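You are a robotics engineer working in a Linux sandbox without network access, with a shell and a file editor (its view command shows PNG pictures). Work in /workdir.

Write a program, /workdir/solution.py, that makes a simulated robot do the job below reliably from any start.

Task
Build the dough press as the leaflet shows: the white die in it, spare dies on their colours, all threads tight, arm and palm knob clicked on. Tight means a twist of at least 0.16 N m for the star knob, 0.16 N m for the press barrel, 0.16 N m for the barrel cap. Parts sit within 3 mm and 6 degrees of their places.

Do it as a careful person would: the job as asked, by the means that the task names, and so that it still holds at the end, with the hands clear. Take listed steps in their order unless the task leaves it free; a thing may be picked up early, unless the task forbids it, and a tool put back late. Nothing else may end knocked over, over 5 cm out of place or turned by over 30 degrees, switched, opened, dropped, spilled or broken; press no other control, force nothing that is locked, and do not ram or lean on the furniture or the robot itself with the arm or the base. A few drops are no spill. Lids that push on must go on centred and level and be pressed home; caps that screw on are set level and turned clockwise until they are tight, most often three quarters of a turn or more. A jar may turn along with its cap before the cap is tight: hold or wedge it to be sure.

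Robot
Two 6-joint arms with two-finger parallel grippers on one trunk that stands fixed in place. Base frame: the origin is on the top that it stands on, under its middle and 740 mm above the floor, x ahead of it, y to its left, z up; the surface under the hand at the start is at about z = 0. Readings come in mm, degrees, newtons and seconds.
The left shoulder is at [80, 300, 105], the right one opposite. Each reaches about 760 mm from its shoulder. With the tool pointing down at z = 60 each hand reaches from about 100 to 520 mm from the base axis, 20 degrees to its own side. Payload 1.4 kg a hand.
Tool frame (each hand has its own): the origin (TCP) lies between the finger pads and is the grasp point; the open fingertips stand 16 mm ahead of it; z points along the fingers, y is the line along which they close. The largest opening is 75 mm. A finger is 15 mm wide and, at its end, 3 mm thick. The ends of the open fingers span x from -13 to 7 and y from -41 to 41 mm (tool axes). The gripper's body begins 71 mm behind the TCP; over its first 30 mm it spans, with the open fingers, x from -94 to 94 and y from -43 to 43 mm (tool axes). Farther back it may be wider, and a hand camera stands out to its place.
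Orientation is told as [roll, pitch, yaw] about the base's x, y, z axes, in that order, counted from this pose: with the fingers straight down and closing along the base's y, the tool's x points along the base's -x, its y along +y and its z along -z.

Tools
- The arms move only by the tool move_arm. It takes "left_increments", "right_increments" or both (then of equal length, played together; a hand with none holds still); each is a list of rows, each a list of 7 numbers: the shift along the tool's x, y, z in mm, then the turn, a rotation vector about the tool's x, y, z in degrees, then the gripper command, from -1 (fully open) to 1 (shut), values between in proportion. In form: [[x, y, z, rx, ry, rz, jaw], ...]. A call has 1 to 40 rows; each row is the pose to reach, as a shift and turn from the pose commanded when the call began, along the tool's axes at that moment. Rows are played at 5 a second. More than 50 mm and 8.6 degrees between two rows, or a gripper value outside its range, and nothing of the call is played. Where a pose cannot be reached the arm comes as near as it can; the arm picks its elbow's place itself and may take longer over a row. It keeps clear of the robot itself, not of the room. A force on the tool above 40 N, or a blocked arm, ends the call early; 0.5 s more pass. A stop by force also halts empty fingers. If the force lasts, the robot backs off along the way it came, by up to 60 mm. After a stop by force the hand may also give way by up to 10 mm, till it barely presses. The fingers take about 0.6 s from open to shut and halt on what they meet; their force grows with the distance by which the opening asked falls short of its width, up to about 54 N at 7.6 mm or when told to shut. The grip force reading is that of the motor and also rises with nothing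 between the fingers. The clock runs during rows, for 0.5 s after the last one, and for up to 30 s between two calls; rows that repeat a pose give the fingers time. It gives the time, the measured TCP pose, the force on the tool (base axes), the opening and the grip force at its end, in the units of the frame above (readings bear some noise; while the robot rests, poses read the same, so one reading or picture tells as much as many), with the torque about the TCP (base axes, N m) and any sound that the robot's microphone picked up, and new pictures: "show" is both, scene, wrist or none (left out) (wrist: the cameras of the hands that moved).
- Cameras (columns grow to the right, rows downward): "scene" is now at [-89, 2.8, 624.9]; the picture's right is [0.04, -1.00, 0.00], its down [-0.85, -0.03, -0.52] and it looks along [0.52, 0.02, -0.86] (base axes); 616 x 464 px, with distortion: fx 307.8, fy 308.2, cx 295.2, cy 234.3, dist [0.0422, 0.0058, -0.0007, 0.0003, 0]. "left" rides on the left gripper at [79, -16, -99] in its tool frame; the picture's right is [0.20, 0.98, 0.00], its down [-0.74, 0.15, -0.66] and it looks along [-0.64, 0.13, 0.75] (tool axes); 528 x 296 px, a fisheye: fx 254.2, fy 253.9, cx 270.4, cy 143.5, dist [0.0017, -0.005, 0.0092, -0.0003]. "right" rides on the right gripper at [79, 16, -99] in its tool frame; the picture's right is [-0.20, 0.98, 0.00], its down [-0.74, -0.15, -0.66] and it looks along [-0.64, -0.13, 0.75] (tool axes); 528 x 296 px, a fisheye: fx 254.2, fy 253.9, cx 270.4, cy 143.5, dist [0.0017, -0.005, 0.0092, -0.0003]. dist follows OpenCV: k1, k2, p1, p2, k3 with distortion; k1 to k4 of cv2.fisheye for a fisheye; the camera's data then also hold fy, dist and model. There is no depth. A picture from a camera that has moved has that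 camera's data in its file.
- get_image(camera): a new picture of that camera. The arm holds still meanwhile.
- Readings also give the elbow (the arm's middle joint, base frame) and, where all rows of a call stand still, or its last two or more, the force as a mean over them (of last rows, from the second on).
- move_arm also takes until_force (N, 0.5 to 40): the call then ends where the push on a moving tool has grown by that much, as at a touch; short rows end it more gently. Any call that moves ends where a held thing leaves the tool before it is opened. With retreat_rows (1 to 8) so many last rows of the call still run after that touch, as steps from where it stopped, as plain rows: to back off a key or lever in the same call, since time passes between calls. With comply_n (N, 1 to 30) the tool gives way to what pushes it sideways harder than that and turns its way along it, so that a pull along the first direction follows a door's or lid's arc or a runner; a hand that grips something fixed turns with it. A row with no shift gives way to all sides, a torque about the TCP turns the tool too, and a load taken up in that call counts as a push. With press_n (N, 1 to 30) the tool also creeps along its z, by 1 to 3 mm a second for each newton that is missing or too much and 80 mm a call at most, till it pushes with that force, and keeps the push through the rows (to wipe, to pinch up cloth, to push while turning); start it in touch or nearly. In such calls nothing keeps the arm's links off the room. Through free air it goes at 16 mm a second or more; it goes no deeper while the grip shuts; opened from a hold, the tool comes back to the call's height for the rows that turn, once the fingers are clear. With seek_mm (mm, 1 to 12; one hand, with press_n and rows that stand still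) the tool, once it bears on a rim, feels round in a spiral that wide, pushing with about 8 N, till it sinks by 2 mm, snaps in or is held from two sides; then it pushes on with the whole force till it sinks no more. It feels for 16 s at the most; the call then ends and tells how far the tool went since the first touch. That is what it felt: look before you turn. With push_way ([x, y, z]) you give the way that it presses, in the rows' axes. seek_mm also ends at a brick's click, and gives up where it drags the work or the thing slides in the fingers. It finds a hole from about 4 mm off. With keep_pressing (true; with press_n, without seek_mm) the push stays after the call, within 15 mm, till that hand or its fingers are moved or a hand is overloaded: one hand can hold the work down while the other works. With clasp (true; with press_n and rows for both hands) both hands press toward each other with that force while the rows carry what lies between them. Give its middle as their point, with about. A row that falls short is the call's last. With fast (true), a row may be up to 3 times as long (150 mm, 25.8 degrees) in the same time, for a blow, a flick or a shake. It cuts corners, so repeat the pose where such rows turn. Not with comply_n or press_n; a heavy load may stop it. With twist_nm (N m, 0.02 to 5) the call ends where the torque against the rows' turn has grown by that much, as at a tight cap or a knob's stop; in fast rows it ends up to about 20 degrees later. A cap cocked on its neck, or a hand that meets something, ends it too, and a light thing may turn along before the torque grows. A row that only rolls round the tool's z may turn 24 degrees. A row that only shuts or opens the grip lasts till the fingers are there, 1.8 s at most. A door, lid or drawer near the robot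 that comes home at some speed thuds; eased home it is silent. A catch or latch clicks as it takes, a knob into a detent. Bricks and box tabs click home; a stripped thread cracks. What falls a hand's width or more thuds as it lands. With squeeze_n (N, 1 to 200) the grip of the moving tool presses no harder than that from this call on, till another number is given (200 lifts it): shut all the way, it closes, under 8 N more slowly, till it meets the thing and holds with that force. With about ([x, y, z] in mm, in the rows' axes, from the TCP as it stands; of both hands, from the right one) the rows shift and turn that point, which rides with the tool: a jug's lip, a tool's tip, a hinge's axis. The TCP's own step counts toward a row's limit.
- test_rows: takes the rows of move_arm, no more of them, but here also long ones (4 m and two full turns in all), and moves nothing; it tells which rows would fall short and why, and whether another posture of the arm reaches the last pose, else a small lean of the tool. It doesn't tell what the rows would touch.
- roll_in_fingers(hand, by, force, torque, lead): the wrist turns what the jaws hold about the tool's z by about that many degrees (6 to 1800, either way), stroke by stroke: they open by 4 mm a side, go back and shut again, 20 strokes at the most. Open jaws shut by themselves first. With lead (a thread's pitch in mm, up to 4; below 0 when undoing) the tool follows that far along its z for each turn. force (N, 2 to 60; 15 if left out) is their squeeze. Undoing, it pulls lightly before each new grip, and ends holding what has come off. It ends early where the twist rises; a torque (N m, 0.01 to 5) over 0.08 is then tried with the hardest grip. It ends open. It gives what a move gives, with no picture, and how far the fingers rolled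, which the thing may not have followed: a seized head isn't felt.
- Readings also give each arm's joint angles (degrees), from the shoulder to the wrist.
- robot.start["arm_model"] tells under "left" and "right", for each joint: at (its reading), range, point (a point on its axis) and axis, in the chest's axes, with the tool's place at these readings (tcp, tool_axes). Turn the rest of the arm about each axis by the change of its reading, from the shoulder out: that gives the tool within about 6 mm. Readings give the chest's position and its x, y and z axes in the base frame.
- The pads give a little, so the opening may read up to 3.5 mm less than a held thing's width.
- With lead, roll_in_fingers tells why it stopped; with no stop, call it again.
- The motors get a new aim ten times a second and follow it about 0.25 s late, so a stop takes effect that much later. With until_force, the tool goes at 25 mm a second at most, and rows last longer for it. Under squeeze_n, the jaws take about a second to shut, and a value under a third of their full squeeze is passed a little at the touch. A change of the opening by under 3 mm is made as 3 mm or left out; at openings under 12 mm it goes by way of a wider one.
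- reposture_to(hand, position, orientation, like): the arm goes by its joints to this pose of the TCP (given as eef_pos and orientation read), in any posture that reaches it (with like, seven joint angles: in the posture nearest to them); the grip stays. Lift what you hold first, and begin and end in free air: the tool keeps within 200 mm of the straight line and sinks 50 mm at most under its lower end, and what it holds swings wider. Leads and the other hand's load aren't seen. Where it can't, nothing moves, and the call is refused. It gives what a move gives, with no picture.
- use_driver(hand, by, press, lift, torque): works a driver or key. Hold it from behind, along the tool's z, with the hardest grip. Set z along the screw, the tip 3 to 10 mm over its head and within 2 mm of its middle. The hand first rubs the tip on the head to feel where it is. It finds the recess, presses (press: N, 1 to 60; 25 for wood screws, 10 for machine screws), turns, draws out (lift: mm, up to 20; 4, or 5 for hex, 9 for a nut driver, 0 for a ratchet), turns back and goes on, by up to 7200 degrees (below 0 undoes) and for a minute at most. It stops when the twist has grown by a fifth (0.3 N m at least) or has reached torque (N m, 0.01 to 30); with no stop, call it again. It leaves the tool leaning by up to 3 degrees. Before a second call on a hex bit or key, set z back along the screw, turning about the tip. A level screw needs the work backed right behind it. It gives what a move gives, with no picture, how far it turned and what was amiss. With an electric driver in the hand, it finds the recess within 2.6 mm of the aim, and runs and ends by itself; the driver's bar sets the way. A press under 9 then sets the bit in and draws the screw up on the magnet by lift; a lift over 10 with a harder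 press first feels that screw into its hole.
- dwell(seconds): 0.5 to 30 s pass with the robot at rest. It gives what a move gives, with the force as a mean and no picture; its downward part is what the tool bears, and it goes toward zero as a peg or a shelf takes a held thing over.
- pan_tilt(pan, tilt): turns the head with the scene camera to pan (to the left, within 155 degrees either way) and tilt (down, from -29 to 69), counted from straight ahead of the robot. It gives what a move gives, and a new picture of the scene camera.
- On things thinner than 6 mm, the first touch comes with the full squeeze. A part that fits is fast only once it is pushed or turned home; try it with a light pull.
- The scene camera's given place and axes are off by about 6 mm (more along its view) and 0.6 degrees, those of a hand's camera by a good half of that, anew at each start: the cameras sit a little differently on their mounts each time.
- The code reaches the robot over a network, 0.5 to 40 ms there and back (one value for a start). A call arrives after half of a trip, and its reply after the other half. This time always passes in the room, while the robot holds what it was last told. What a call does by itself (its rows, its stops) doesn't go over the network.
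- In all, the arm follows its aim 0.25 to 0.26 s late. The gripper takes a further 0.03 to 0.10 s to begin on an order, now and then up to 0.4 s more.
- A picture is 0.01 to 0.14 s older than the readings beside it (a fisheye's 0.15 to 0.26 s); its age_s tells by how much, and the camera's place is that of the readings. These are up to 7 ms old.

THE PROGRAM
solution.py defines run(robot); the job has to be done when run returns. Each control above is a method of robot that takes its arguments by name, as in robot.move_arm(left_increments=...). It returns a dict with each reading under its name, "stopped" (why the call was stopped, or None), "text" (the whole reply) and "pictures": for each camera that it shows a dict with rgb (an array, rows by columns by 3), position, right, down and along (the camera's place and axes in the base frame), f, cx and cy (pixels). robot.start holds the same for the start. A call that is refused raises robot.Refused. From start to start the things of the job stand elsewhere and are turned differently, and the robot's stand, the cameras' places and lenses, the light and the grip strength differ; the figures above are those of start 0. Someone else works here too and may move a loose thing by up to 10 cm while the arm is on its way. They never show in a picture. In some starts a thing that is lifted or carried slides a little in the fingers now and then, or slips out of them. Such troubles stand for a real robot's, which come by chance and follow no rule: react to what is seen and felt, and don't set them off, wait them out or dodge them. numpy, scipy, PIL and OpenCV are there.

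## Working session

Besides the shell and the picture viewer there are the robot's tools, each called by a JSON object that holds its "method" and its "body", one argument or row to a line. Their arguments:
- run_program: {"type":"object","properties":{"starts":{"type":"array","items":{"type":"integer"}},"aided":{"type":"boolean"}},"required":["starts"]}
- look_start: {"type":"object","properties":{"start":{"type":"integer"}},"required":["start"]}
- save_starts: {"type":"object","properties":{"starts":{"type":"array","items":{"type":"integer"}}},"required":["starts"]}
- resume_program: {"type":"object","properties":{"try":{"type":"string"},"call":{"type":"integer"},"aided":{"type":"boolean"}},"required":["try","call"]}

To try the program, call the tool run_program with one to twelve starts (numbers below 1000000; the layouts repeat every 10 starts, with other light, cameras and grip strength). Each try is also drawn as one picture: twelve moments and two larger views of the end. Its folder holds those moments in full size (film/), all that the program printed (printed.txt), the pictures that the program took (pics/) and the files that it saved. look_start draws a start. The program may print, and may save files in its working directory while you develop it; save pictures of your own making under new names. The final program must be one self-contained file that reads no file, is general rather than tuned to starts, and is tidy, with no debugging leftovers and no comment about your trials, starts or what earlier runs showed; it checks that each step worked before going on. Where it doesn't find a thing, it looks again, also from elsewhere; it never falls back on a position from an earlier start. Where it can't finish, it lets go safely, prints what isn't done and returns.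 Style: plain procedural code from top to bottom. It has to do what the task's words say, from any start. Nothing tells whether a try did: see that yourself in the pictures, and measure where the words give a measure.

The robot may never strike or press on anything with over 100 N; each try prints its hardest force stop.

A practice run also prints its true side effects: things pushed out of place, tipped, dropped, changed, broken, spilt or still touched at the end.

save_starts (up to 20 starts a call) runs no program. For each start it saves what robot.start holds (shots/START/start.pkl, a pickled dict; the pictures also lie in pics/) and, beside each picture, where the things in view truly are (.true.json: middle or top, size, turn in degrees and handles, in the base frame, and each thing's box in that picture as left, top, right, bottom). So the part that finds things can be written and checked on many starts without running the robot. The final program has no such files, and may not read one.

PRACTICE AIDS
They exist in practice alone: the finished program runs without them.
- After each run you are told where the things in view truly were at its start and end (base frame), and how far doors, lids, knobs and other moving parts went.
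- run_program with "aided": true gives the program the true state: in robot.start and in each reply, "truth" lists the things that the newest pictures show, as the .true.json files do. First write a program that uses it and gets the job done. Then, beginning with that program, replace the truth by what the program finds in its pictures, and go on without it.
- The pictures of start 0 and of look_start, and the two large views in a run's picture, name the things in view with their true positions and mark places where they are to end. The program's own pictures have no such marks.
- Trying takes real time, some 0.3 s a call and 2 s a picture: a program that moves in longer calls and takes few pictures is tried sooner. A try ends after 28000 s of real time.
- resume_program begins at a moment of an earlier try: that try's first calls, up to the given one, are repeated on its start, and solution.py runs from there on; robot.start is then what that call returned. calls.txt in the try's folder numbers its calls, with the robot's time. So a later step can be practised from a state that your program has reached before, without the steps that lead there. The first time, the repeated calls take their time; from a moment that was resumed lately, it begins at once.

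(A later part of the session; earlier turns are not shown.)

View /workdir/runs/002_start1/pics/000_scene.png

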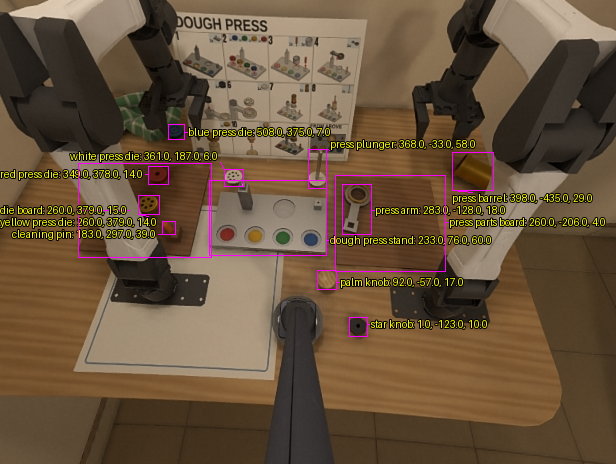

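```bash
cd /workdir; cat > truth_tab.py <<'E'
import json,glob,collections
T=collections.defaultdict(dict)
for s in range(20):
    for f in glob.glob(f'shots/{s}/pics/*.true.json'):
        for t in json.load(open(f))['things']:
            T[t['name']][s]=t
for n in T:
    print(n)
    for s in sorted(T[n]):
        t=T[n][s]
        if s<10 or (s-10 not in T[n]) or T[n][s-10]['centre']!=t['centre']:
            print('  ',s,{k:v for k,v in t.items() if k not in('name','box')})
E
python3 truth_tab.py; python3 -c "
import pickle,numpy as np
from PIL import Image
ims=[pickle.load(open(f'shots/{s}/start.pkl','rb'))['pictures']['scene']['rgb'] for s in range(10)]
print([i.shape for i in ims])
for k in range(3):
    a=ims[k*4:k*4+4]
    while len(a)<4:a.append(ims[0]*0)
    Image.fromarray(np.vstack([np.hstack(a[:2]),np.hstack(a[2:])])).resize((1848,1392),Image.LANCZOS).save(f'pics/m{k}.png')
"; which gcc g++ cc; python3 -c "import cv2,scipy,numpy;print(cv2.__version__,scipy.__version__,numpy.__version__)"; python3 -c "help('modules')" 2>/dev/null | tail -70
```

```text
dough press stand
   0 {'centre': [238.0, 96.0, 60.0], 'size': [270.0, 150.0, 120.0], 'yaw': -88.0, 'tilt': 0, 'foot_top_z': [0.0, 120.0]}
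   1 {'centre': [233.0, 76.0, 60.0], 'size': [270.0, 150.0, 120.0], 'yaw': -90.0, 'tilt': 0, 'foot_top_z': [0.0, 120.0]}
   2 {'centre': [282.0, 236.0, 60.0], 'size': [270.0, 150.0, 120.0], 'yaw': -90.0, 'tilt': 0, 'foot_top_z': [0.0, 120.0]}
   3 {'centre': [283.0, 92.0, 60.0], 'size': [270.0, 150.0, 120.0], 'yaw': -88.0, 'tilt': 0, 'foot_top_z': [0.0, 120.0]}
   4 {'centre': [285.0, 93.0, 60.0], 'size': [270.0, 150.0, 120.0], 'yaw': -94.0, 'tilt': 0, 'foot_top_z': [0.0, 120.0]}
   5 {'centre': [234.0, 90.0, 60.0], 'size': [270.0, 150.0, 120.0], 'yaw': -88.0, 'tilt': 0, 'foot_top_z': [0.0, 120.0]}
   6 {'centre': [295.0, 87.0, 60.0], 'size': [270.0, 150.0, 120.0], 'yaw': -90.0, 'tilt': 0, 'foot_top_z': [0.0, 120.0]}
   7 {'centre': [212.0, 98.0, 60.0], 'size': [270.0, 150.0, 120.0], 'yaw': -86.0, 'tilt': 0, 'foot_top_z': [0.0, 120.0]}
   8 {'centre': [225.0, 99.0, 60.0], 'size': [270.0, 150.0, 120.0], 'yaw': -89.0, 'tilt': 0, 'foot_top_z': [0.0, 120.0]}
   9 {'centre': [295.0, 87.0, 60.0], 'size': [270.0, 150.0, 120.0], 'yaw': -90.0, 'tilt': 0, 'foot_top_z': [0.0, 120.0]}
green press die
   0 {'centre': [331.0, 491.0, 14.0], 'size': [46.0, 46.0, 12.0], 'yaw': -66.0, 'tilt': 0, 'foot_top_z': [8.0, 20.0]}
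   1 {'centre': [274.0, 502.0, 14.0], 'size': [46.0, 46.0, 12.0], 'yaw': 163.0, 'tilt': 0, 'foot_top_z': [8.0, 20.0]}
   2 {'centre': [417.0, 593.0, 14.0], 'size': [46.0, 46.0, 12.0], 'yaw': 107.0, 'tilt': 0, 'foot_top_z': [8.0, 20.0]}
   3 {'centre': [593.0, 360.0, 7.0], 'size': [46.0, 46.0, 12.0], 'yaw': -98.0, 'tilt': 1, 'foot_top_z': [0.0, 13.0]}
   4 {'centre': [521.0, 532.0, 6.0], 'size': [46.0, 46.0, 12.0], 'yaw': 6.0, 'tilt': 0, 'foot_top_z': [0.0, 12.0]}
   5 {'centre': [371.0, 299.0, 14.0], 'size': [46.0, 46.0, 12.0], 'yaw': -97.0, 'tilt': 0, 'foot_top_z': [8.0, 20.0]}
   6 {'centre': [500.0, 358.0, 6.0], 'size': [46.0, 46.0, 12.0], 'yaw': -180.0, 'tilt': 0, 'foot_top_z': [0.0, 12.0]}
   7 {'centre': [298.0, 314.0, 14.0], 'size': [46.0, 46.0, 12.0], 'yaw': -1.0, 'tilt': 0, 'foot_top_z': [8.0, 20.0]}
   8 {'centre': [536.0, 373.0, 7.0], 'size': [46.0, 46.0, 12.0], 'yaw': -10.0, 'tilt': 2, 'foot_top_z': [0.0, 13.0]}
   9 {'centre': [395.0, 380.0, 14.0], 'size': [46.0, 46.0, 12.0], 'yaw': 148.0, 'tilt': 0, 'foot_top_z': [8.0, 20.0]}
white press die
   0 {'centre': [462.0, 448.0, 6.0], 'size': [46.0, 46.0, 12.0], 'yaw': -173.0, 'tilt': 0, 'foot_top_z': [0.0, 12.0]}
   1 {'centre': [361.0, 187.0, 6.0], 'size': [46.0, 46.0, 12.0], 'yaw': -29.0, 'tilt': 0, 'foot_top_z': [0.0, 12.0]}
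   2 {'centre': [414.0, 258.0, 6.0], 'size': [46.0, 46.0, 12.0], 'yaw': 117.0, 'tilt': 0, 'foot_top_z': [0.0, 12.0]}
   3 {'centre': [513.0, 376.0, 6.0], 'size': [46.0, 46.0, 12.0], 'yaw': -136.0, 'tilt': 0, 'foot_top_z': [0.0, 12.0]}
   4 {'centre': [422.0, 181.0, 6.0], 'size': [46.0, 46.0, 12.0], 'yaw': 116.0, 'tilt': 0, 'foot_top_z': [0.0, 12.0]}
   5 {'centre': [299.0, 308.0, 14.0], 'size': [46.0, 46.0, 12.0], 'yaw': -6.0, 'tilt': 0, 'foot_top_z': [8.0, 20.0]}
   7 {'centre': [340.0, 379.0, 14.0], 'size': [46.0, 46.0, 12.0], 'yaw': 180.0, 'tilt': 0, 'foot_top_z': [8.0, 20.0]}
   8 {'centre': [425.0, 395.0, 6.0], 'size': [46.0, 46.0, 12.0], 'yaw': 105.0, 'tilt': 0, 'foot_top_z': [0.0, 12.0]}
   9 {'centre': [484.0, 347.0, 6.0], 'size': [46.0, 46.0, 12.0], 'yaw': -8.0, 'tilt': 0, 'foot_top_z': [0.0, 12.0]}
red press die
   0 {'centre': [363.0, 167.0, 6.0], 'size': [46.0, 46.0, 12.0], 'yaw': -2.0, 'tilt': 0, 'foot_top_z': [0.0, 12.0]}
   1 {'centre': [349.0, 378.0, 14.0], 'size': [46.0, 46.0, 12.0], 'yaw': 107.0, 'tilt': 0, 'foot_top_z': [8.0, 20.0]}
   2 {'centre': [435.0, 426.0, 13.0], 'size': [46.0, 46.0, 12.0], 'yaw': -138.0, 'tilt': 19, 'foot_top_z': [-3.0, 29.0]}
   3 {'centre': [412.0, 139.0, 6.0], 'size': [46.0, 46.0, 12.0], 'yaw': -67.0, 'tilt': 0, 'foot_top_z': [0.0, 12.0]}
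   4 {'centre': [453.0, 400.0, 10.0], 'size': [46.0, 46.0, 12.0], 'yaw': 170.0, 'tilt': 12, 'foot_top_z': [-1.0, 22.0]}
   5 {'centre': [368.0, 199.0, 6.0], 'size': [46.0, 46.0, 12.0], 'yaw': 155.0, 'tilt': 0, 'foot_top_z': [0.0, 12.0]}
   6 {'centre': [356.0, 276.0, 14.0], 'size': [46.0, 46.0, 12.0], 'yaw': -72.0, 'tilt': 0, 'foot_top_z': [8.0, 20.0]}
   7 {'centre': [259.0, 484.0, 14.0], 'size': [46.0, 46.0, 12.0], 'yaw': 94.0, 'tilt': 0, 'foot_top_z': [8.0, 20.0]}
   8 {'centre': [413.0, 569.0, 6.0], 'size': [46.0, 46.0, 12.0], 'yaw': -165.0, 'tilt': 0, 'foot_top_z': [0.0, 12.0]}
   9 {'centre': [380.0, 262.0, 14.0], 'size': [46.0, 46.0, 12.0], 'yaw': 87.0, 'tilt': 0, 'foot_top_z': [8.0, 20.0]}
blue press die
   0 {'centre': [377.0, 312.0, 14.0], 'size': [46.0, 46.0, 12.0], 'yaw': 180.0, 'tilt': 0, 'foot_top_z': [8.0, 20.0]}
   1 {'centre': [508.0, 375.0, 7.0], 'size': [46.0, 46.0, 12.0], 'yaw': -45.0, 'tilt': 2, 'foot_top_z': [0.0, 14.0]}
   2 {'centre': [357.0, 679.0, 14.0], 'size': [46.0, 46.0, 12.0], 'yaw': 100.0, 'tilt': 0, 'foot_top_z': [8.0, 20.0]}
   3 {'centre': [325.0, 604.0, 6.0], 'size': [46.0, 46.0, 12.0], 'yaw': 25.0, 'tilt': 0, 'foot_top_z': [0.0, 12.0]}
   4 {'centre': [306.0, 479.0, 14.0], 'size': [46.0, 46.0, 12.0], 'yaw': -99.0, 'tilt': 0, 'foot_top_z': [8.0, 20.0]}
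   5 {'centre': [270.0, 605.0, 6.0], 'size': [46.0, 46.0, 12.0], 'yaw': -56.0, 'tilt': 0, 'foot_top_z': [0.0, 12.0]}
   6 {'centre': [458.0, 578.0, 6.0], 'size': [46.0, 46.0, 12.0], 'yaw': 143.0, 'tilt': 0, 'foot_top_z': [0.0, 12.0]}
   7 {'centre': [369.0, 550.0, 6.0], 'size': [46.0, 46.0, 12.0], 'yaw': -37.0, 'tilt': 0, 'foot_top_z': [0.0, 12.0]}
   8 {'centre': [237.0, 564.0, 6.0], 'size': [46.0, 46.0, 12.0], 'yaw': -79.0, 'tilt': 0, 'foot_top_z': [0.0, 12.0]}
   9 {'centre': [573.0, 349.0, 6.0], 'size': [46.0, 46.0, 12.0], 'yaw': -129.0, 'tilt': 0, 'foot_top_z': [0.0, 12.0]}
yellow press die
   0 {'centre': [260.0, 379.0, 14.0], 'size': [46.0, 46.0, 12.0], 'yaw': -180.0, 'tilt': 0, 'foot_top_z': [8.0, 20.0]}
   1 {'centre': [260.0, 379.0, 14.0], 'size': [46.0, 46.0, 12.0], 'yaw': -180.0, 'tilt': 0, 'foot_top_z': [8.0, 20.0]}
   2 {'centre': [311.0, 554.0, 14.0], 'size': [46.0, 46.0, 12.0], 'yaw': -179.0, 'tilt': 0, 'foot_top_z': [8.0, 20.0]}
   3 {'centre': [310.0, 379.0, 14.0], 'size': [46.0, 46.0, 12.0], 'yaw': -180.0, 'tilt': 0, 'foot_top_z': [8.0, 20.0]}
   4 {'centre': [310.0, 379.0, 14.0], 'size': [46.0, 46.0, 12.0], 'yaw': -180.0, 'tilt': 0, 'foot_top_z': [8.0, 20.0]}
   5 {'centre': [260.0, 379.0, 14.0], 'size': [46.0, 46.0, 12.0], 'yaw': -180.0, 'tilt': 0, 'foot_top_z': [8.0, 20.0]}
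   6 {'centre': [310.0, 379.0, 14.0], 'size': [46.0, 46.0, 12.0], 'yaw': -180.0, 'tilt': 0, 'foot_top_z': [8.0, 20.0]}
   7 {'centre': [260.0, 379.0, 14.0], 'size': [46.0, 46.0, 12.0], 'yaw': 180.0, 'tilt': 0, 'foot_top_z': [8.0, 20.0]}
   8 {'centre': [260.0, 379.0, 14.0], 'size': [46.0, 46.0, 12.0], 'yaw': 180.0, 'tilt': 0, 'foot_top_z': [8.0, 20.0]}
   9 {'centre': [310.0, 379.0, 14.0], 'size': [46.0, 46.0, 12.0], 'yaw': -180.0, 'tilt': 0, 'foot_top_z': [8.0, 20.0]}
steel drip cup
   0 {'centre': [180.0, 439.0, 25.0], 'size': [52.0, 52.0, 34.0], 'yaw': -180.0, 'tilt': 0, 'foot_top_z': [8.0, 42.0]}
   1 {'centre': [417.0, 588.0, 17.0], 'size': [52.0, 52.0, 34.0], 'yaw': 47.0, 'tilt': 0, 'foot_top_z': [0.0, 34.0]}
   2 {'centre': [230.0, 613.0, 25.0], 'size': [52.0, 52.0, 34.0], 'yaw': -179.0, 'tilt': 0, 'foot_top_z': [8.0, 42.0]}
   3 {'centre': [309.0, 470.0, 25.0], 'size': [52.0, 52.0, 34.0], 'yaw': 27.0, 'tilt': 0, 'foot_top_z': [8.0, 42.0]}
   4 {'centre': [230.0, 439.0, 25.0], 'size': [52.0, 52.0, 34.0], 'yaw': -180.0, 'tilt': 0, 'foot_top_z': [8.0, 42.0]}
   5 {'centre': [514.0, 406.0, 17.0], 'size': [52.0, 52.0, 34.0], 'yaw': -99.0, 'tilt': 0, 'foot_top_z': [0.0, 34.0]}
   6 {'centre': [221.0, 596.0, 17.0], 'size': [52.0, 52.0, 34.0], 'yaw': -82.0, 'tilt': 0, 'foot_top_z': [0.0, 34.0]}
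   7 {'centre': [464.0, 396.0, 17.0], 'size': [52.0, 52.0, 34.0], 'yaw': 133.0, 'tilt': 0, 'foot_top_z': [0.0, 34.0]}
   8 {'centre': [180.0, 439.0, 25.0], 'size': [52.0, 52.0, 34.0], 'yaw': 180.0, 'tilt': 0, 'foot_top_z': [8.0, 42.0]}
   9 {'centre': [380.0, 534.0, 17.0], 'size': [52.0, 52.0, 34.0], 'yaw': -20.0, 'tilt': 0, 'foot_top_z': [0.0, 34.0]}
cleaning pin
   0 {'centre': [183.0, 297.0, 39.0], 'size': [13.0, 13.0, 61.0], 'yaw': -180.0, 'tilt': 0, 'foot_top_z': [9.0, 70.0]}
   1 {'centre': [183.0, 297.0, 39.0], 'size': [13.0, 13.0, 61.0], 'yaw': -180.0, 'tilt': 0, 'foot_top_z': [9.0, 70.0]}
   2 {'centre': [235.0, 472.0, 39.0], 'size': [13.0, 13.0, 61.0], 'yaw': -179.0, 'tilt': 0, 'foot_top_z': [9.0, 70.0]}
   3 {'centre': [233.0, 297.0, 39.0], 'size': [13.0, 13.0, 61.0], 'yaw': -180.0, 'tilt': 0, 'foot_top_z': [9.0, 70.0]}
   4 {'centre': [233.0, 297.0, 39.0], 'size': [13.0, 13.0, 61.0], 'yaw': -180.0, 'tilt': 0, 'foot_top_z': [9.0, 70.0]}
   5 {'centre': [183.0, 297.0, 39.0], 'size': [13.0, 13.0, 61.0], 'yaw': -180.0, 'tilt': 0, 'foot_top_z': [9.0, 70.0]}
   6 {'centre': [233.0, 297.0, 39.0], 'size': [13.0, 13.0, 61.0], 'yaw': -180.0, 'tilt': 0, 'foot_top_z': [9.0, 70.0]}
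   7 {'centre': [183.0, 297.0, 39.0], 'size': [13.0, 13.0, 61.0], 'yaw': 180.0, 'tilt': 0, 'foot_top_z': [9.0, 70.0]}
   8 {'centre': [183.0, 297.0, 39.0], 'size': [13.0, 13.0, 61.0], 'yaw': 180.0, 'tilt': 0, 'foot_top_z': [9.0, 70.0]}
   9 {'centre': [233.0, 297.0, 39.0], 'size': [13.0, 13.0, 61.0], 'yaw': -180.0, 'tilt': 0, 'foot_top_z': [9.0, 70.0]}
press plunger
   0 {'centre': [151.0, -258.0, 66.0], 'size': [46.0, 46.0, 115.0], 'yaw': -74.0, 'tilt': 0, 'foot_top_z': [8.0, 123.0]}
   1 {'centre': [368.0, -33.0, 58.0], 'size': [46.0, 46.0, 115.0], 'yaw': -30.0, 'tilt': 0, 'foot_top_z': [0.0, 115.0]}
   2 {'centre': [492.0, -34.0, 58.0], 'size': [46.0, 46.0, 115.0], 'yaw': -36.0, 'tilt': 0, 'foot_top_z': [0.0, 115.0]}
   3 {'centre': [222.0, -165.0, 66.0], 'size': [46.0, 46.0, 115.0], 'yaw': -56.0, 'tilt': 0, 'foot_top_z': [8.0, 123.0]}
   4 {'centre': [155.0, -258.0, 58.0], 'size': [46.0, 46.0, 115.0], 'yaw': -173.0, 'tilt': 0, 'foot_top_z': [0.0, 115.0]}
   5 {'centre': [170.0, -392.0, 58.0], 'size': [46.0, 46.0, 115.0], 'yaw': -109.0, 'tilt': 0, 'foot_top_z': [0.0, 115.0]}
   6 {'centre': [550.0, -234.0, 58.0], 'size': [46.0, 46.0, 115.0], 'yaw': 79.0, 'tilt': 0, 'foot_top_z': [0.0, 115.0]}
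   7 {'centre': [206.0, -102.0, 66.0], 'size': [46.0, 46.0, 115.0], 'yaw': -106.0, 'tilt': 0, 'foot_top_z': [8.0, 123.0]}
   8 {'centre': [302.0, -404.0, 58.0], 'size': [46.0, 46.0, 115.0], 'yaw': -141.0, 'tilt': 0, 'foot_top_z': [0.0, 115.0]}
   9 {'centre': [205.0, -330.0, 66.0], 'size': [46.0, 46.0, 115.0], 'yaw': -153.0, 'tilt': 0, 'foot_top_z': [8.0, 123.0]}
press arm
   0 {'centre': [333.0, -152.0, 18.0], 'size': [139.0, 66.0, 20.0], 'yaw': -86.0, 'tilt': 0, 'foot_top_z': [8.0, 28.0]}
   1 {'centre': [283.0, -128.0, 18.0], 'size': [139.0, 66.0, 20.0], 'yaw': -13.0, 'tilt': 0, 'foot_top_z': [8.0, 28.0]}
   2 {'centre': [434.0, 90.0, 16.0], 'size': [139.0, 66.0, 20.0], 'yaw': 89.0, 'tilt': 5, 'foot_top_z': [0.0, 32.0]}
   3 {'centre': [337.0, -149.0, 18.0], 'size': [139.0, 66.0, 20.0], 'yaw': -67.0, 'tilt': 0, 'foot_top_z': [8.0, 28.0]}
   4 {'centre': [480.0, -382.0, 10.0], 'size': [139.0, 66.0, 20.0], 'yaw': -179.0, 'tilt': 0, 'foot_top_z': [0.0, 20.0]}
   5 {'centre': [336.0, -250.0, 18.0], 'size': [139.0, 66.0, 20.0], 'yaw': 22.0, 'tilt': 0, 'foot_top_z': [8.0, 28.0]}
   6 {'centre': [355.0, -98.0, 18.0], 'size': [139.0, 66.0, 20.0], 'yaw': -3.0, 'tilt': 0, 'foot_top_z': [8.0, 28.0]}
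   7 {'centre': [355.0, -142.0, 18.0], 'size': [139.0, 66.0, 20.0], 'yaw': 64.0, 'tilt': 0, 'foot_top_z': [8.0, 28.0]}
   8 {'centre': [427.0, -177.0, 16.0], 'size': [139.0, 66.0, 20.0], 'yaw': 3.0, 'tilt': 5, 'foot_top_z': [0.0, 32.0]}
   9 {'centre': [424.0, -163.0, 18.0], 'size': [139.0, 66.0, 20.0], 'yaw': -84.0, 'tilt': 0, 'foot_top_z': [8.0, 28.0]}
star knob
   0 {'centre': [426.0, -310.0, 10.0], 'size': [36.0, 36.0, 19.0], 'yaw': 154.0, 'tilt': 0, 'foot_top_z': [0.0, 19.0]}
   1 {'centre': [1.0, -123.0, 10.0], 'size': [36.0, 36.0, 19.0], 'yaw': 173.0, 'tilt': 0, 'foot_top_z': [0.0, 19.0]}
   2 {'centre': [195.0, -32.0, 18.0], 'size': [36.0, 36.0, 19.0], 'yaw': -20.0, 'tilt': 0, 'foot_top_z': [8.0, 27.0]}
   3 {'centre': [198.0, -239.0, 18.0], 'size': [36.0, 36.0, 19.0], 'yaw': -86.0, 'tilt': 0, 'foot_top_z': [8.0, 27.0]}
   4 {'centre': [263.0, -404.0, 10.0], 'size': [36.0, 36.0, 19.0], 'yaw': -126.0, 'tilt': 0, 'foot_top_z': [0.0, 19.0]}
   5 {'centre': [207.0, -289.0, 18.0], 'size': [36.0, 36.0, 19.0], 'yaw': -152.0, 'tilt': 0, 'foot_top_z': [8.0, 27.0]}
   6 {'centre': [424.0, -5.0, 10.0], 'size': [36.0, 36.0, 19.0], 'yaw': 57.0, 'tilt': 0, 'foot_top_z': [0.0, 19.0]}
   7 {'centre': [247.0, -309.0, 18.0], 'size': [36.0, 36.0, 19.0], 'yaw': -160.0, 'tilt': 0, 'foot_top_z': [8.0, 27.0]}
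   8 {'centre': [420.0, -269.0, 13.0], 'size': [36.0, 36.0, 19.0], 'yaw': 124.0, 'tilt': 29, 'foot_top_z': [-8.0, 33.0]}
   9 {'centre': [138.0, -15.0, 10.0], 'size': [36.0, 36.0, 19.0], 'yaw': -107.0, 'tilt': 0, 'foot_top_z': [0.0, 19.0]}
press barrel
   0 {'centre': [245.0, -115.0, 51.0], 'size': [60.0, 60.0, 85.0], 'yaw': -176.0, 'tilt': 0, 'foot_top_z': [8.0, 93.0]}
   1 {'centre': [398.0, -435.0, 29.0], 'size': [60.0, 60.0, 85.0], 'yaw': -47.0, 'tilt': 93, 'foot_top_z': [-8.0, 65.0]}
   2 {'centre': [365.0, -61.0, 37.0], 'size': [60.0, 60.0, 85.0], 'yaw': -166.0, 'tilt': 93, 'foot_top_z': [5.0, 69.0]}
   3 {'centre': [286.0, -414.0, 29.0], 'size': [60.0, 60.0, 85.0], 'yaw': 22.0, 'tilt': 93, 'foot_top_z': [-7.0, 64.0]}
   4 {'centre': [391.0, -122.0, 37.0], 'size': [60.0, 60.0, 85.0], 'yaw': 73.0, 'tilt': 93, 'foot_top_z': [5.0, 69.0]}
   5 {'centre': [-8.0, -152.0, 29.0], 'size': [60.0, 60.0, 85.0], 'yaw': 13.0, 'tilt': 93, 'foot_top_z': [-3.0, 61.0]}
   6 {'centre': [461.0, -370.0, 29.0], 'size': [60.0, 60.0, 85.0], 'yaw': 78.0, 'tilt': 93, 'foot_top_z': [-3.0, 61.0]}
   7 {'centre': [448.0, -379.0, 29.0], 'size': [60.0, 60.0, 85.0], 'yaw': 121.0, 'tilt': 93, 'foot_top_z': [-11.0, 68.0]}
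   8 {'centre': [298.0, -143.0, 37.0], 'size': [60.0, 60.0, 85.0], 'yaw': -65.0, 'tilt': 93, 'foot_top_z': [5.0, 69.0]}
   9 {'centre': [201.0, -110.0, 36.0], 'size': [60.0, 60.0, 85.0], 'yaw': 118.0, 'tilt': 93, 'foot_top_z': [4.0, 69.0]}
barrel cap
   0 {'centre': [194.0, -407.0, 8.0], 'size': [60.0, 60.0, 16.0], 'yaw': 175.0, 'tilt': 0, 'foot_top_z': [0.0, 16.0]}
   1 {'centre': [159.0, -403.0, 8.0], 'size': [60.0, 60.0, 16.0], 'yaw': -2.0, 'tilt': 0, 'foot_top_z': [0.0, 16.0]}
   2 {'centre': [377.0, -242.0, 8.0], 'size': [60.0, 60.0, 16.0], 'yaw': -129.0, 'tilt': 0, 'foot_top_z': [0.0, 16.0]}
   3 {'centre': [544.0, -305.0, 8.0], 'size': [60.0, 60.0, 16.0], 'yaw': -142.0, 'tilt': 0, 'foot_top_z': [0.0, 16.0]}
   4 {'centre': [203.0, -162.0, 16.0], 'size': [60.0, 60.0, 16.0], 'yaw': 148.0, 'tilt': 0, 'foot_top_z': [8.0, 24.0]}
   5 {'centre': [346.0, -414.0, 8.0], 'size': [60.0, 60.0, 16.0], 'yaw': -28.0, 'tilt': 0, 'foot_top_z': [0.0, 16.0]}
   6 {'centre': [384.0, -246.0, 16.0], 'size': [60.0, 60.0, 16.0], 'yaw': -159.0, 'tilt': 0, 'foot_top_z': [8.0, 24.0]}
   7 {'centre': [90.0, -145.0, 8.0], 'size': [60.0, 60.0, 16.0], 'yaw': -179.0, 'tilt': 0, 'foot_top_z': [0.0, 16.0]}
   8 {'centre': [131.0, -150.0, 13.0], 'size': [60.0, 60.0, 16.0], 'yaw': -69.0, 'tilt': 9, 'foot_top_z': [-1.0, 26.0]}
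   9 {'centre': [426.0, -8.0, 8.0], 'size': [60.0, 60.0, 16.0], 'yaw': 98.0, 'tilt': 0, 'foot_top_z': [0.0, 16.0]}
palm knob
   0 {'centre': [170.0, -137.0, 25.0], 'size': [40.0, 40.0, 34.0], 'yaw': -160.0, 'tilt': 0, 'foot_top_z': [8.0, 42.0]}
   1 {'centre': [92.0, -57.0, 17.0], 'size': [40.0, 40.0, 34.0], 'yaw': -101.0, 'tilt': 0, 'foot_top_z': [0.0, 34.0]}
   2 {'centre': [427.0, -135.0, 25.0], 'size': [40.0, 40.0, 34.0], 'yaw': -170.0, 'tilt': 0, 'foot_top_z': [8.0, 42.0]}
   3 {'centre': [497.0, -195.0, 17.0], 'size': [40.0, 40.0, 34.0], 'yaw': 1.0, 'tilt': 0, 'foot_top_z': [0.0, 34.0]}
   4 {'centre': [500.0, -193.0, 17.0], 'size': [40.0, 40.0, 34.0], 'yaw': -153.0, 'tilt': 0, 'foot_top_z': [0.0, 34.0]}
   5 {'centre': [265.0, -374.0, 17.0], 'size': [40.0, 40.0, 34.0], 'yaw': -110.0, 'tilt': 0, 'foot_top_z': [0.0, 34.0]}
   6 {'centre': [149.0, -313.0, 17.0], 'size': [40.0, 40.0, 34.0], 'yaw': -112.0, 'tilt': 0, 'foot_top_z': [0.0, 34.0]}
   7 {'centre': [157.0, -317.0, 25.0], 'size': [40.0, 40.0, 34.0], 'yaw': -160.0, 'tilt': 0, 'foot_top_z': [8.0, 42.0]}
   8 {'centre': [372.0, -18.0, 17.0], 'size': [40.0, 40.0, 34.0], 'yaw': 97.0, 'tilt': 0, 'foot_top_z': [0.0, 34.0]}
   9 {'centre': [495.0, -372.0, 17.0], 'size': [40.0, 40.0, 34.0], 'yaw': 77.0, 'tilt': 0, 'foot_top_z': [0.0, 34.0]}
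die board
   0 {'centre': [260.0, 379.0, 15.0], 'size': [250.0, 250.0, 30.0], 'yaw': -90.0, 'tilt': 0, 'foot_top_z': [0.0, 30.0]}
   1 {'centre': [260.0, 379.0, 15.0], 'size': [250.0, 250.0, 30.0], 'yaw': -90.0, 'tilt': 0, 'foot_top_z': [0.0, 30.0]}
   3 {'centre': [310.0, 379.0, 15.0], 'size': [250.0, 250.0, 30.0], 'yaw': -90.0, 'tilt': 0, 'foot_top_z': [0.0, 30.0]}
   4 {'centre': [310.0, 379.0, 15.0], 'size': [250.0, 250.0, 30.0], 'yaw': -90.0, 'tilt': 0, 'foot_top_z': [0.0, 30.0]}
   5 {'centre': [260.0, 379.0, 15.0], 'size': [250.0, 250.0, 30.0], 'yaw': -90.0, 'tilt': 0, 'foot_top_z': [0.0, 30.0]}
   6 {'centre': [310.0, 379.0, 15.0], 'size': [250.0, 250.0, 30.0], 'yaw': -90.0, 'tilt': 0, 'foot_top_z': [0.0, 30.0]}
   7 {'centre': [260.0, 379.0, 15.0], 'size': [250.0, 250.0, 30.0], 'yaw': -90.0, 'tilt': 0, 'foot_top_z': [0.0, 30.0]}
   8 {'centre': [260.0, 379.0, 15.0], 'size': [250.0, 250.0, 30.0], 'yaw': -90.0, 'tilt': 0, 'foot_top_z': [0.0, 30.0]}
   9 {'centre': [310.0, 379.0, 15.0], 'size': [250.0, 250.0, 30.0], 'yaw': -90.0, 'tilt': 0, 'foot_top_z': [0.0, 30.0]}
dough press leaflet
   0 {'centre': [530.0, 125.0, 133.0], 'size': [420.0, 193.0, 265.0], 'yaw': -90.0, 'tilt': 0, 'foot_top_z': [0.0, 265.0]}
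   2 {'centre': [586.0, 248.0, 133.0], 'size': [420.0, 193.0, 265.0], 'yaw': -90.0, 'tilt': 0, 'foot_top_z': [0.0, 265.0]}
   6 {'centre': [580.0, 87.0, 133.0], 'size': [420.0, 193.0, 265.0], 'yaw': -90.0, 'tilt': 0, 'foot_top_z': [0.0, 265.0]}
   11 {'centre': [529.0, 97.0, 133.0], 'size': [420.0, 193.0, 265.0], 'yaw': -89.0, 'tilt': 0, 'foot_top_z': [0.0, 265.0]}
press parts board
   1 {'centre': [260.0, -206.0, 4.0], 'size': [250.0, 250.0, 8.0], 'yaw': -90.0, 'tilt': 0, 'foot_top_z': [0.0, 8.0]}
   2 {'centre': [310.0, -56.0, 4.0], 'size': [250.0, 250.0, 8.0], 'yaw': -90.0, 'tilt': 0, 'foot_top_z': [0.0, 8.0]}
   3 {'centre': [310.0, -206.0, 4.0], 'size': [250.0, 250.0, 8.0], 'yaw': -90.0, 'tilt': 0, 'foot_top_z': [0.0, 8.0]}
   4 {'centre': [319.0, -202.0, 4.0], 'size': [250.0, 250.0, 8.0], 'yaw': -90.0, 'tilt': 0, 'foot_top_z': [0.0, 8.0]}
   5 {'centre': [272.0, -204.0, 4.0], 'size': [250.0, 250.0, 8.0], 'yaw': -90.0, 'tilt': 0, 'foot_top_z': [0.0, 8.0]}
   6 {'centre': [310.0, -206.0, 4.0], 'size': [250.0, 250.0, 8.0], 'yaw': -90.0, 'tilt': 0, 'foot_top_z': [0.0, 8.0]}
   7 {'centre': [260.0, -206.0, 4.0], 'size': [250.0, 250.0, 8.0], 'yaw': -90.0, 'tilt': 0, 'foot_top_z': [0.0, 8.0]}
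   8 {'centre': [281.0, -206.0, 4.0], 'size': [250.0, 250.0, 8.0], 'yaw': -88.0, 'tilt': 0, 'foot_top_z': [0.0, 8.0]}
   9 {'centre': [315.0, -206.0, 4.0], 'size': [250.0, 250.0, 8.0], 'yaw': -87.0, 'tilt': 0, 'foot_top_z': [0.0, 8.0]}
[(464, 616, 3), (464, 616, 3), (464, 616, 3), (464, 616, 3), (464, 616, 3), (464, 616, 3), (464, 616, 3), (464, 616, 3), (464, 616, 3), (464, 616, 3)]
4.12.0 1.16.1 2.3.5
_bz2                _testimportmultiple graphlib            smtplib
_codecs             _testinternalcapi   grp                 socket
_codecs_cn          _testlimitedcapi    gzip                socketserver
_codecs_hk          _testmultiphase     hashlib             sqlite3
_codecs_iso2022     _testsinglephase    heapq               sre_compile
_codecs_jp          _thread             hmac                sre_constants
_codecs_kr          _threading_local    html                sre_parse
_codecs_tw          _tokenize           http                ssl
_collections        _tracemalloc        idlelib             stat
_collections_abc    _typing             imaplib             statistics
_colorize           _uuid               importlib           string
_compat_pickle      _warnings           importlib_resources stringprep
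_compression        _weakref            inspect             struct
_contextvars        _weakrefset         io                  subprocess
_csv                _xxtestfuzz         ipaddress           symtable
_ctypes             _zoneinfo           itertools           sys
_ctypes_test        abc                 json                sysconfig
_curses             absl                keyword             syslog
_curses_panel       antigravity         linecache           tabnanny
_datetime           argparse            locale              tarfile
_dbm                array               logging             tempfile
_decimal            ast                 lzma                termios
_elementtree        asyncio             mailbox             test
_functools          atexit              marshal             textwrap
_gdbm               base64              math                this
_hashlib            bdb                 mimetypes           threading
_heapq              binascii            mmap                time
_imp                bisect              modulefinder        timeit
_interpchannels     builtins            mujoco              tkinter
_interpqueues       bz2                 multiprocessing     token
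_interpreters       cProfile            netrc               tokenize
_io                 calendar            ntpath              tomllib
_ios_support        cmath               nturl2path          trace
_json               cmd                 numbers             traceback
_locale             code                numpy               tracemalloc
_lsprof             codecs              opcode              truth_tab
_lzma               codeop              operator            tty
_markupbase         collections         optparse            turtle
_md5                colorsys            os                  turtledemo
_multibytecodec     compileall          pathlib             types
_multiprocessing    concurrent          pdb                 typing
_opcode             configparser        pickle              typing_extensions
_opcode_metadata    contextlib          pickletools         unicodedata
_operator           contextvars         pkgutil             unittest
_osx_support        copy                platform            urllib
_pickle             copyreg             plistlib            uuid
_posixshmem         csv                 poplib              venv
_posixsubprocess    ctypes              posix               warnings
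_py_abc             curses              posixpath           wave
_pydatetime         cv2                 pprint              weakref
_pydecimal          dataclasses         profile             webbrowser
_pyio               datetime            pstats              wsgiref
_pylong             dbm                 pty                 xml
_pyrepl             decimal             pwd                 xmlrpc
_queue              difflib             py_compile          xxlimited
_random             dis                 pyclbr              xxlimited_35
_sha1               doctest             pydoc               xxsubtype
_sha2               email               pydoc_data          zipapp
_sha3               encodings           pyexpat             zipfile
_signal             ensurepip           queue               zipimport
_sitebuiltins       enum                quopri              zipp
_socket             errno               random              zlib
_sqlite3            etils               re                  zoneinfo
_sre                faulthandler        readline            
_ssl                fcntl               reprlib             
_stat               filecmp             resource            

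Enter any module name to get more help.  Or, type "modules spam" to search
for modules whose name or summary contain the string "spam".
which: no gcc in (/usr/local/sbin:/usr/local/bin:/usr/sbin:/usr/bin:/sbin:/bin)
which: no g++ in (/usr/local/sbin:/usr/local/bin:/usr/sbin:/usr/bin:/sbin:/bin)
which: no cc in (/usr/local/sbin:/usr/local/bin:/usr/sbin:/usr/bin:/sbin:/bin)
```

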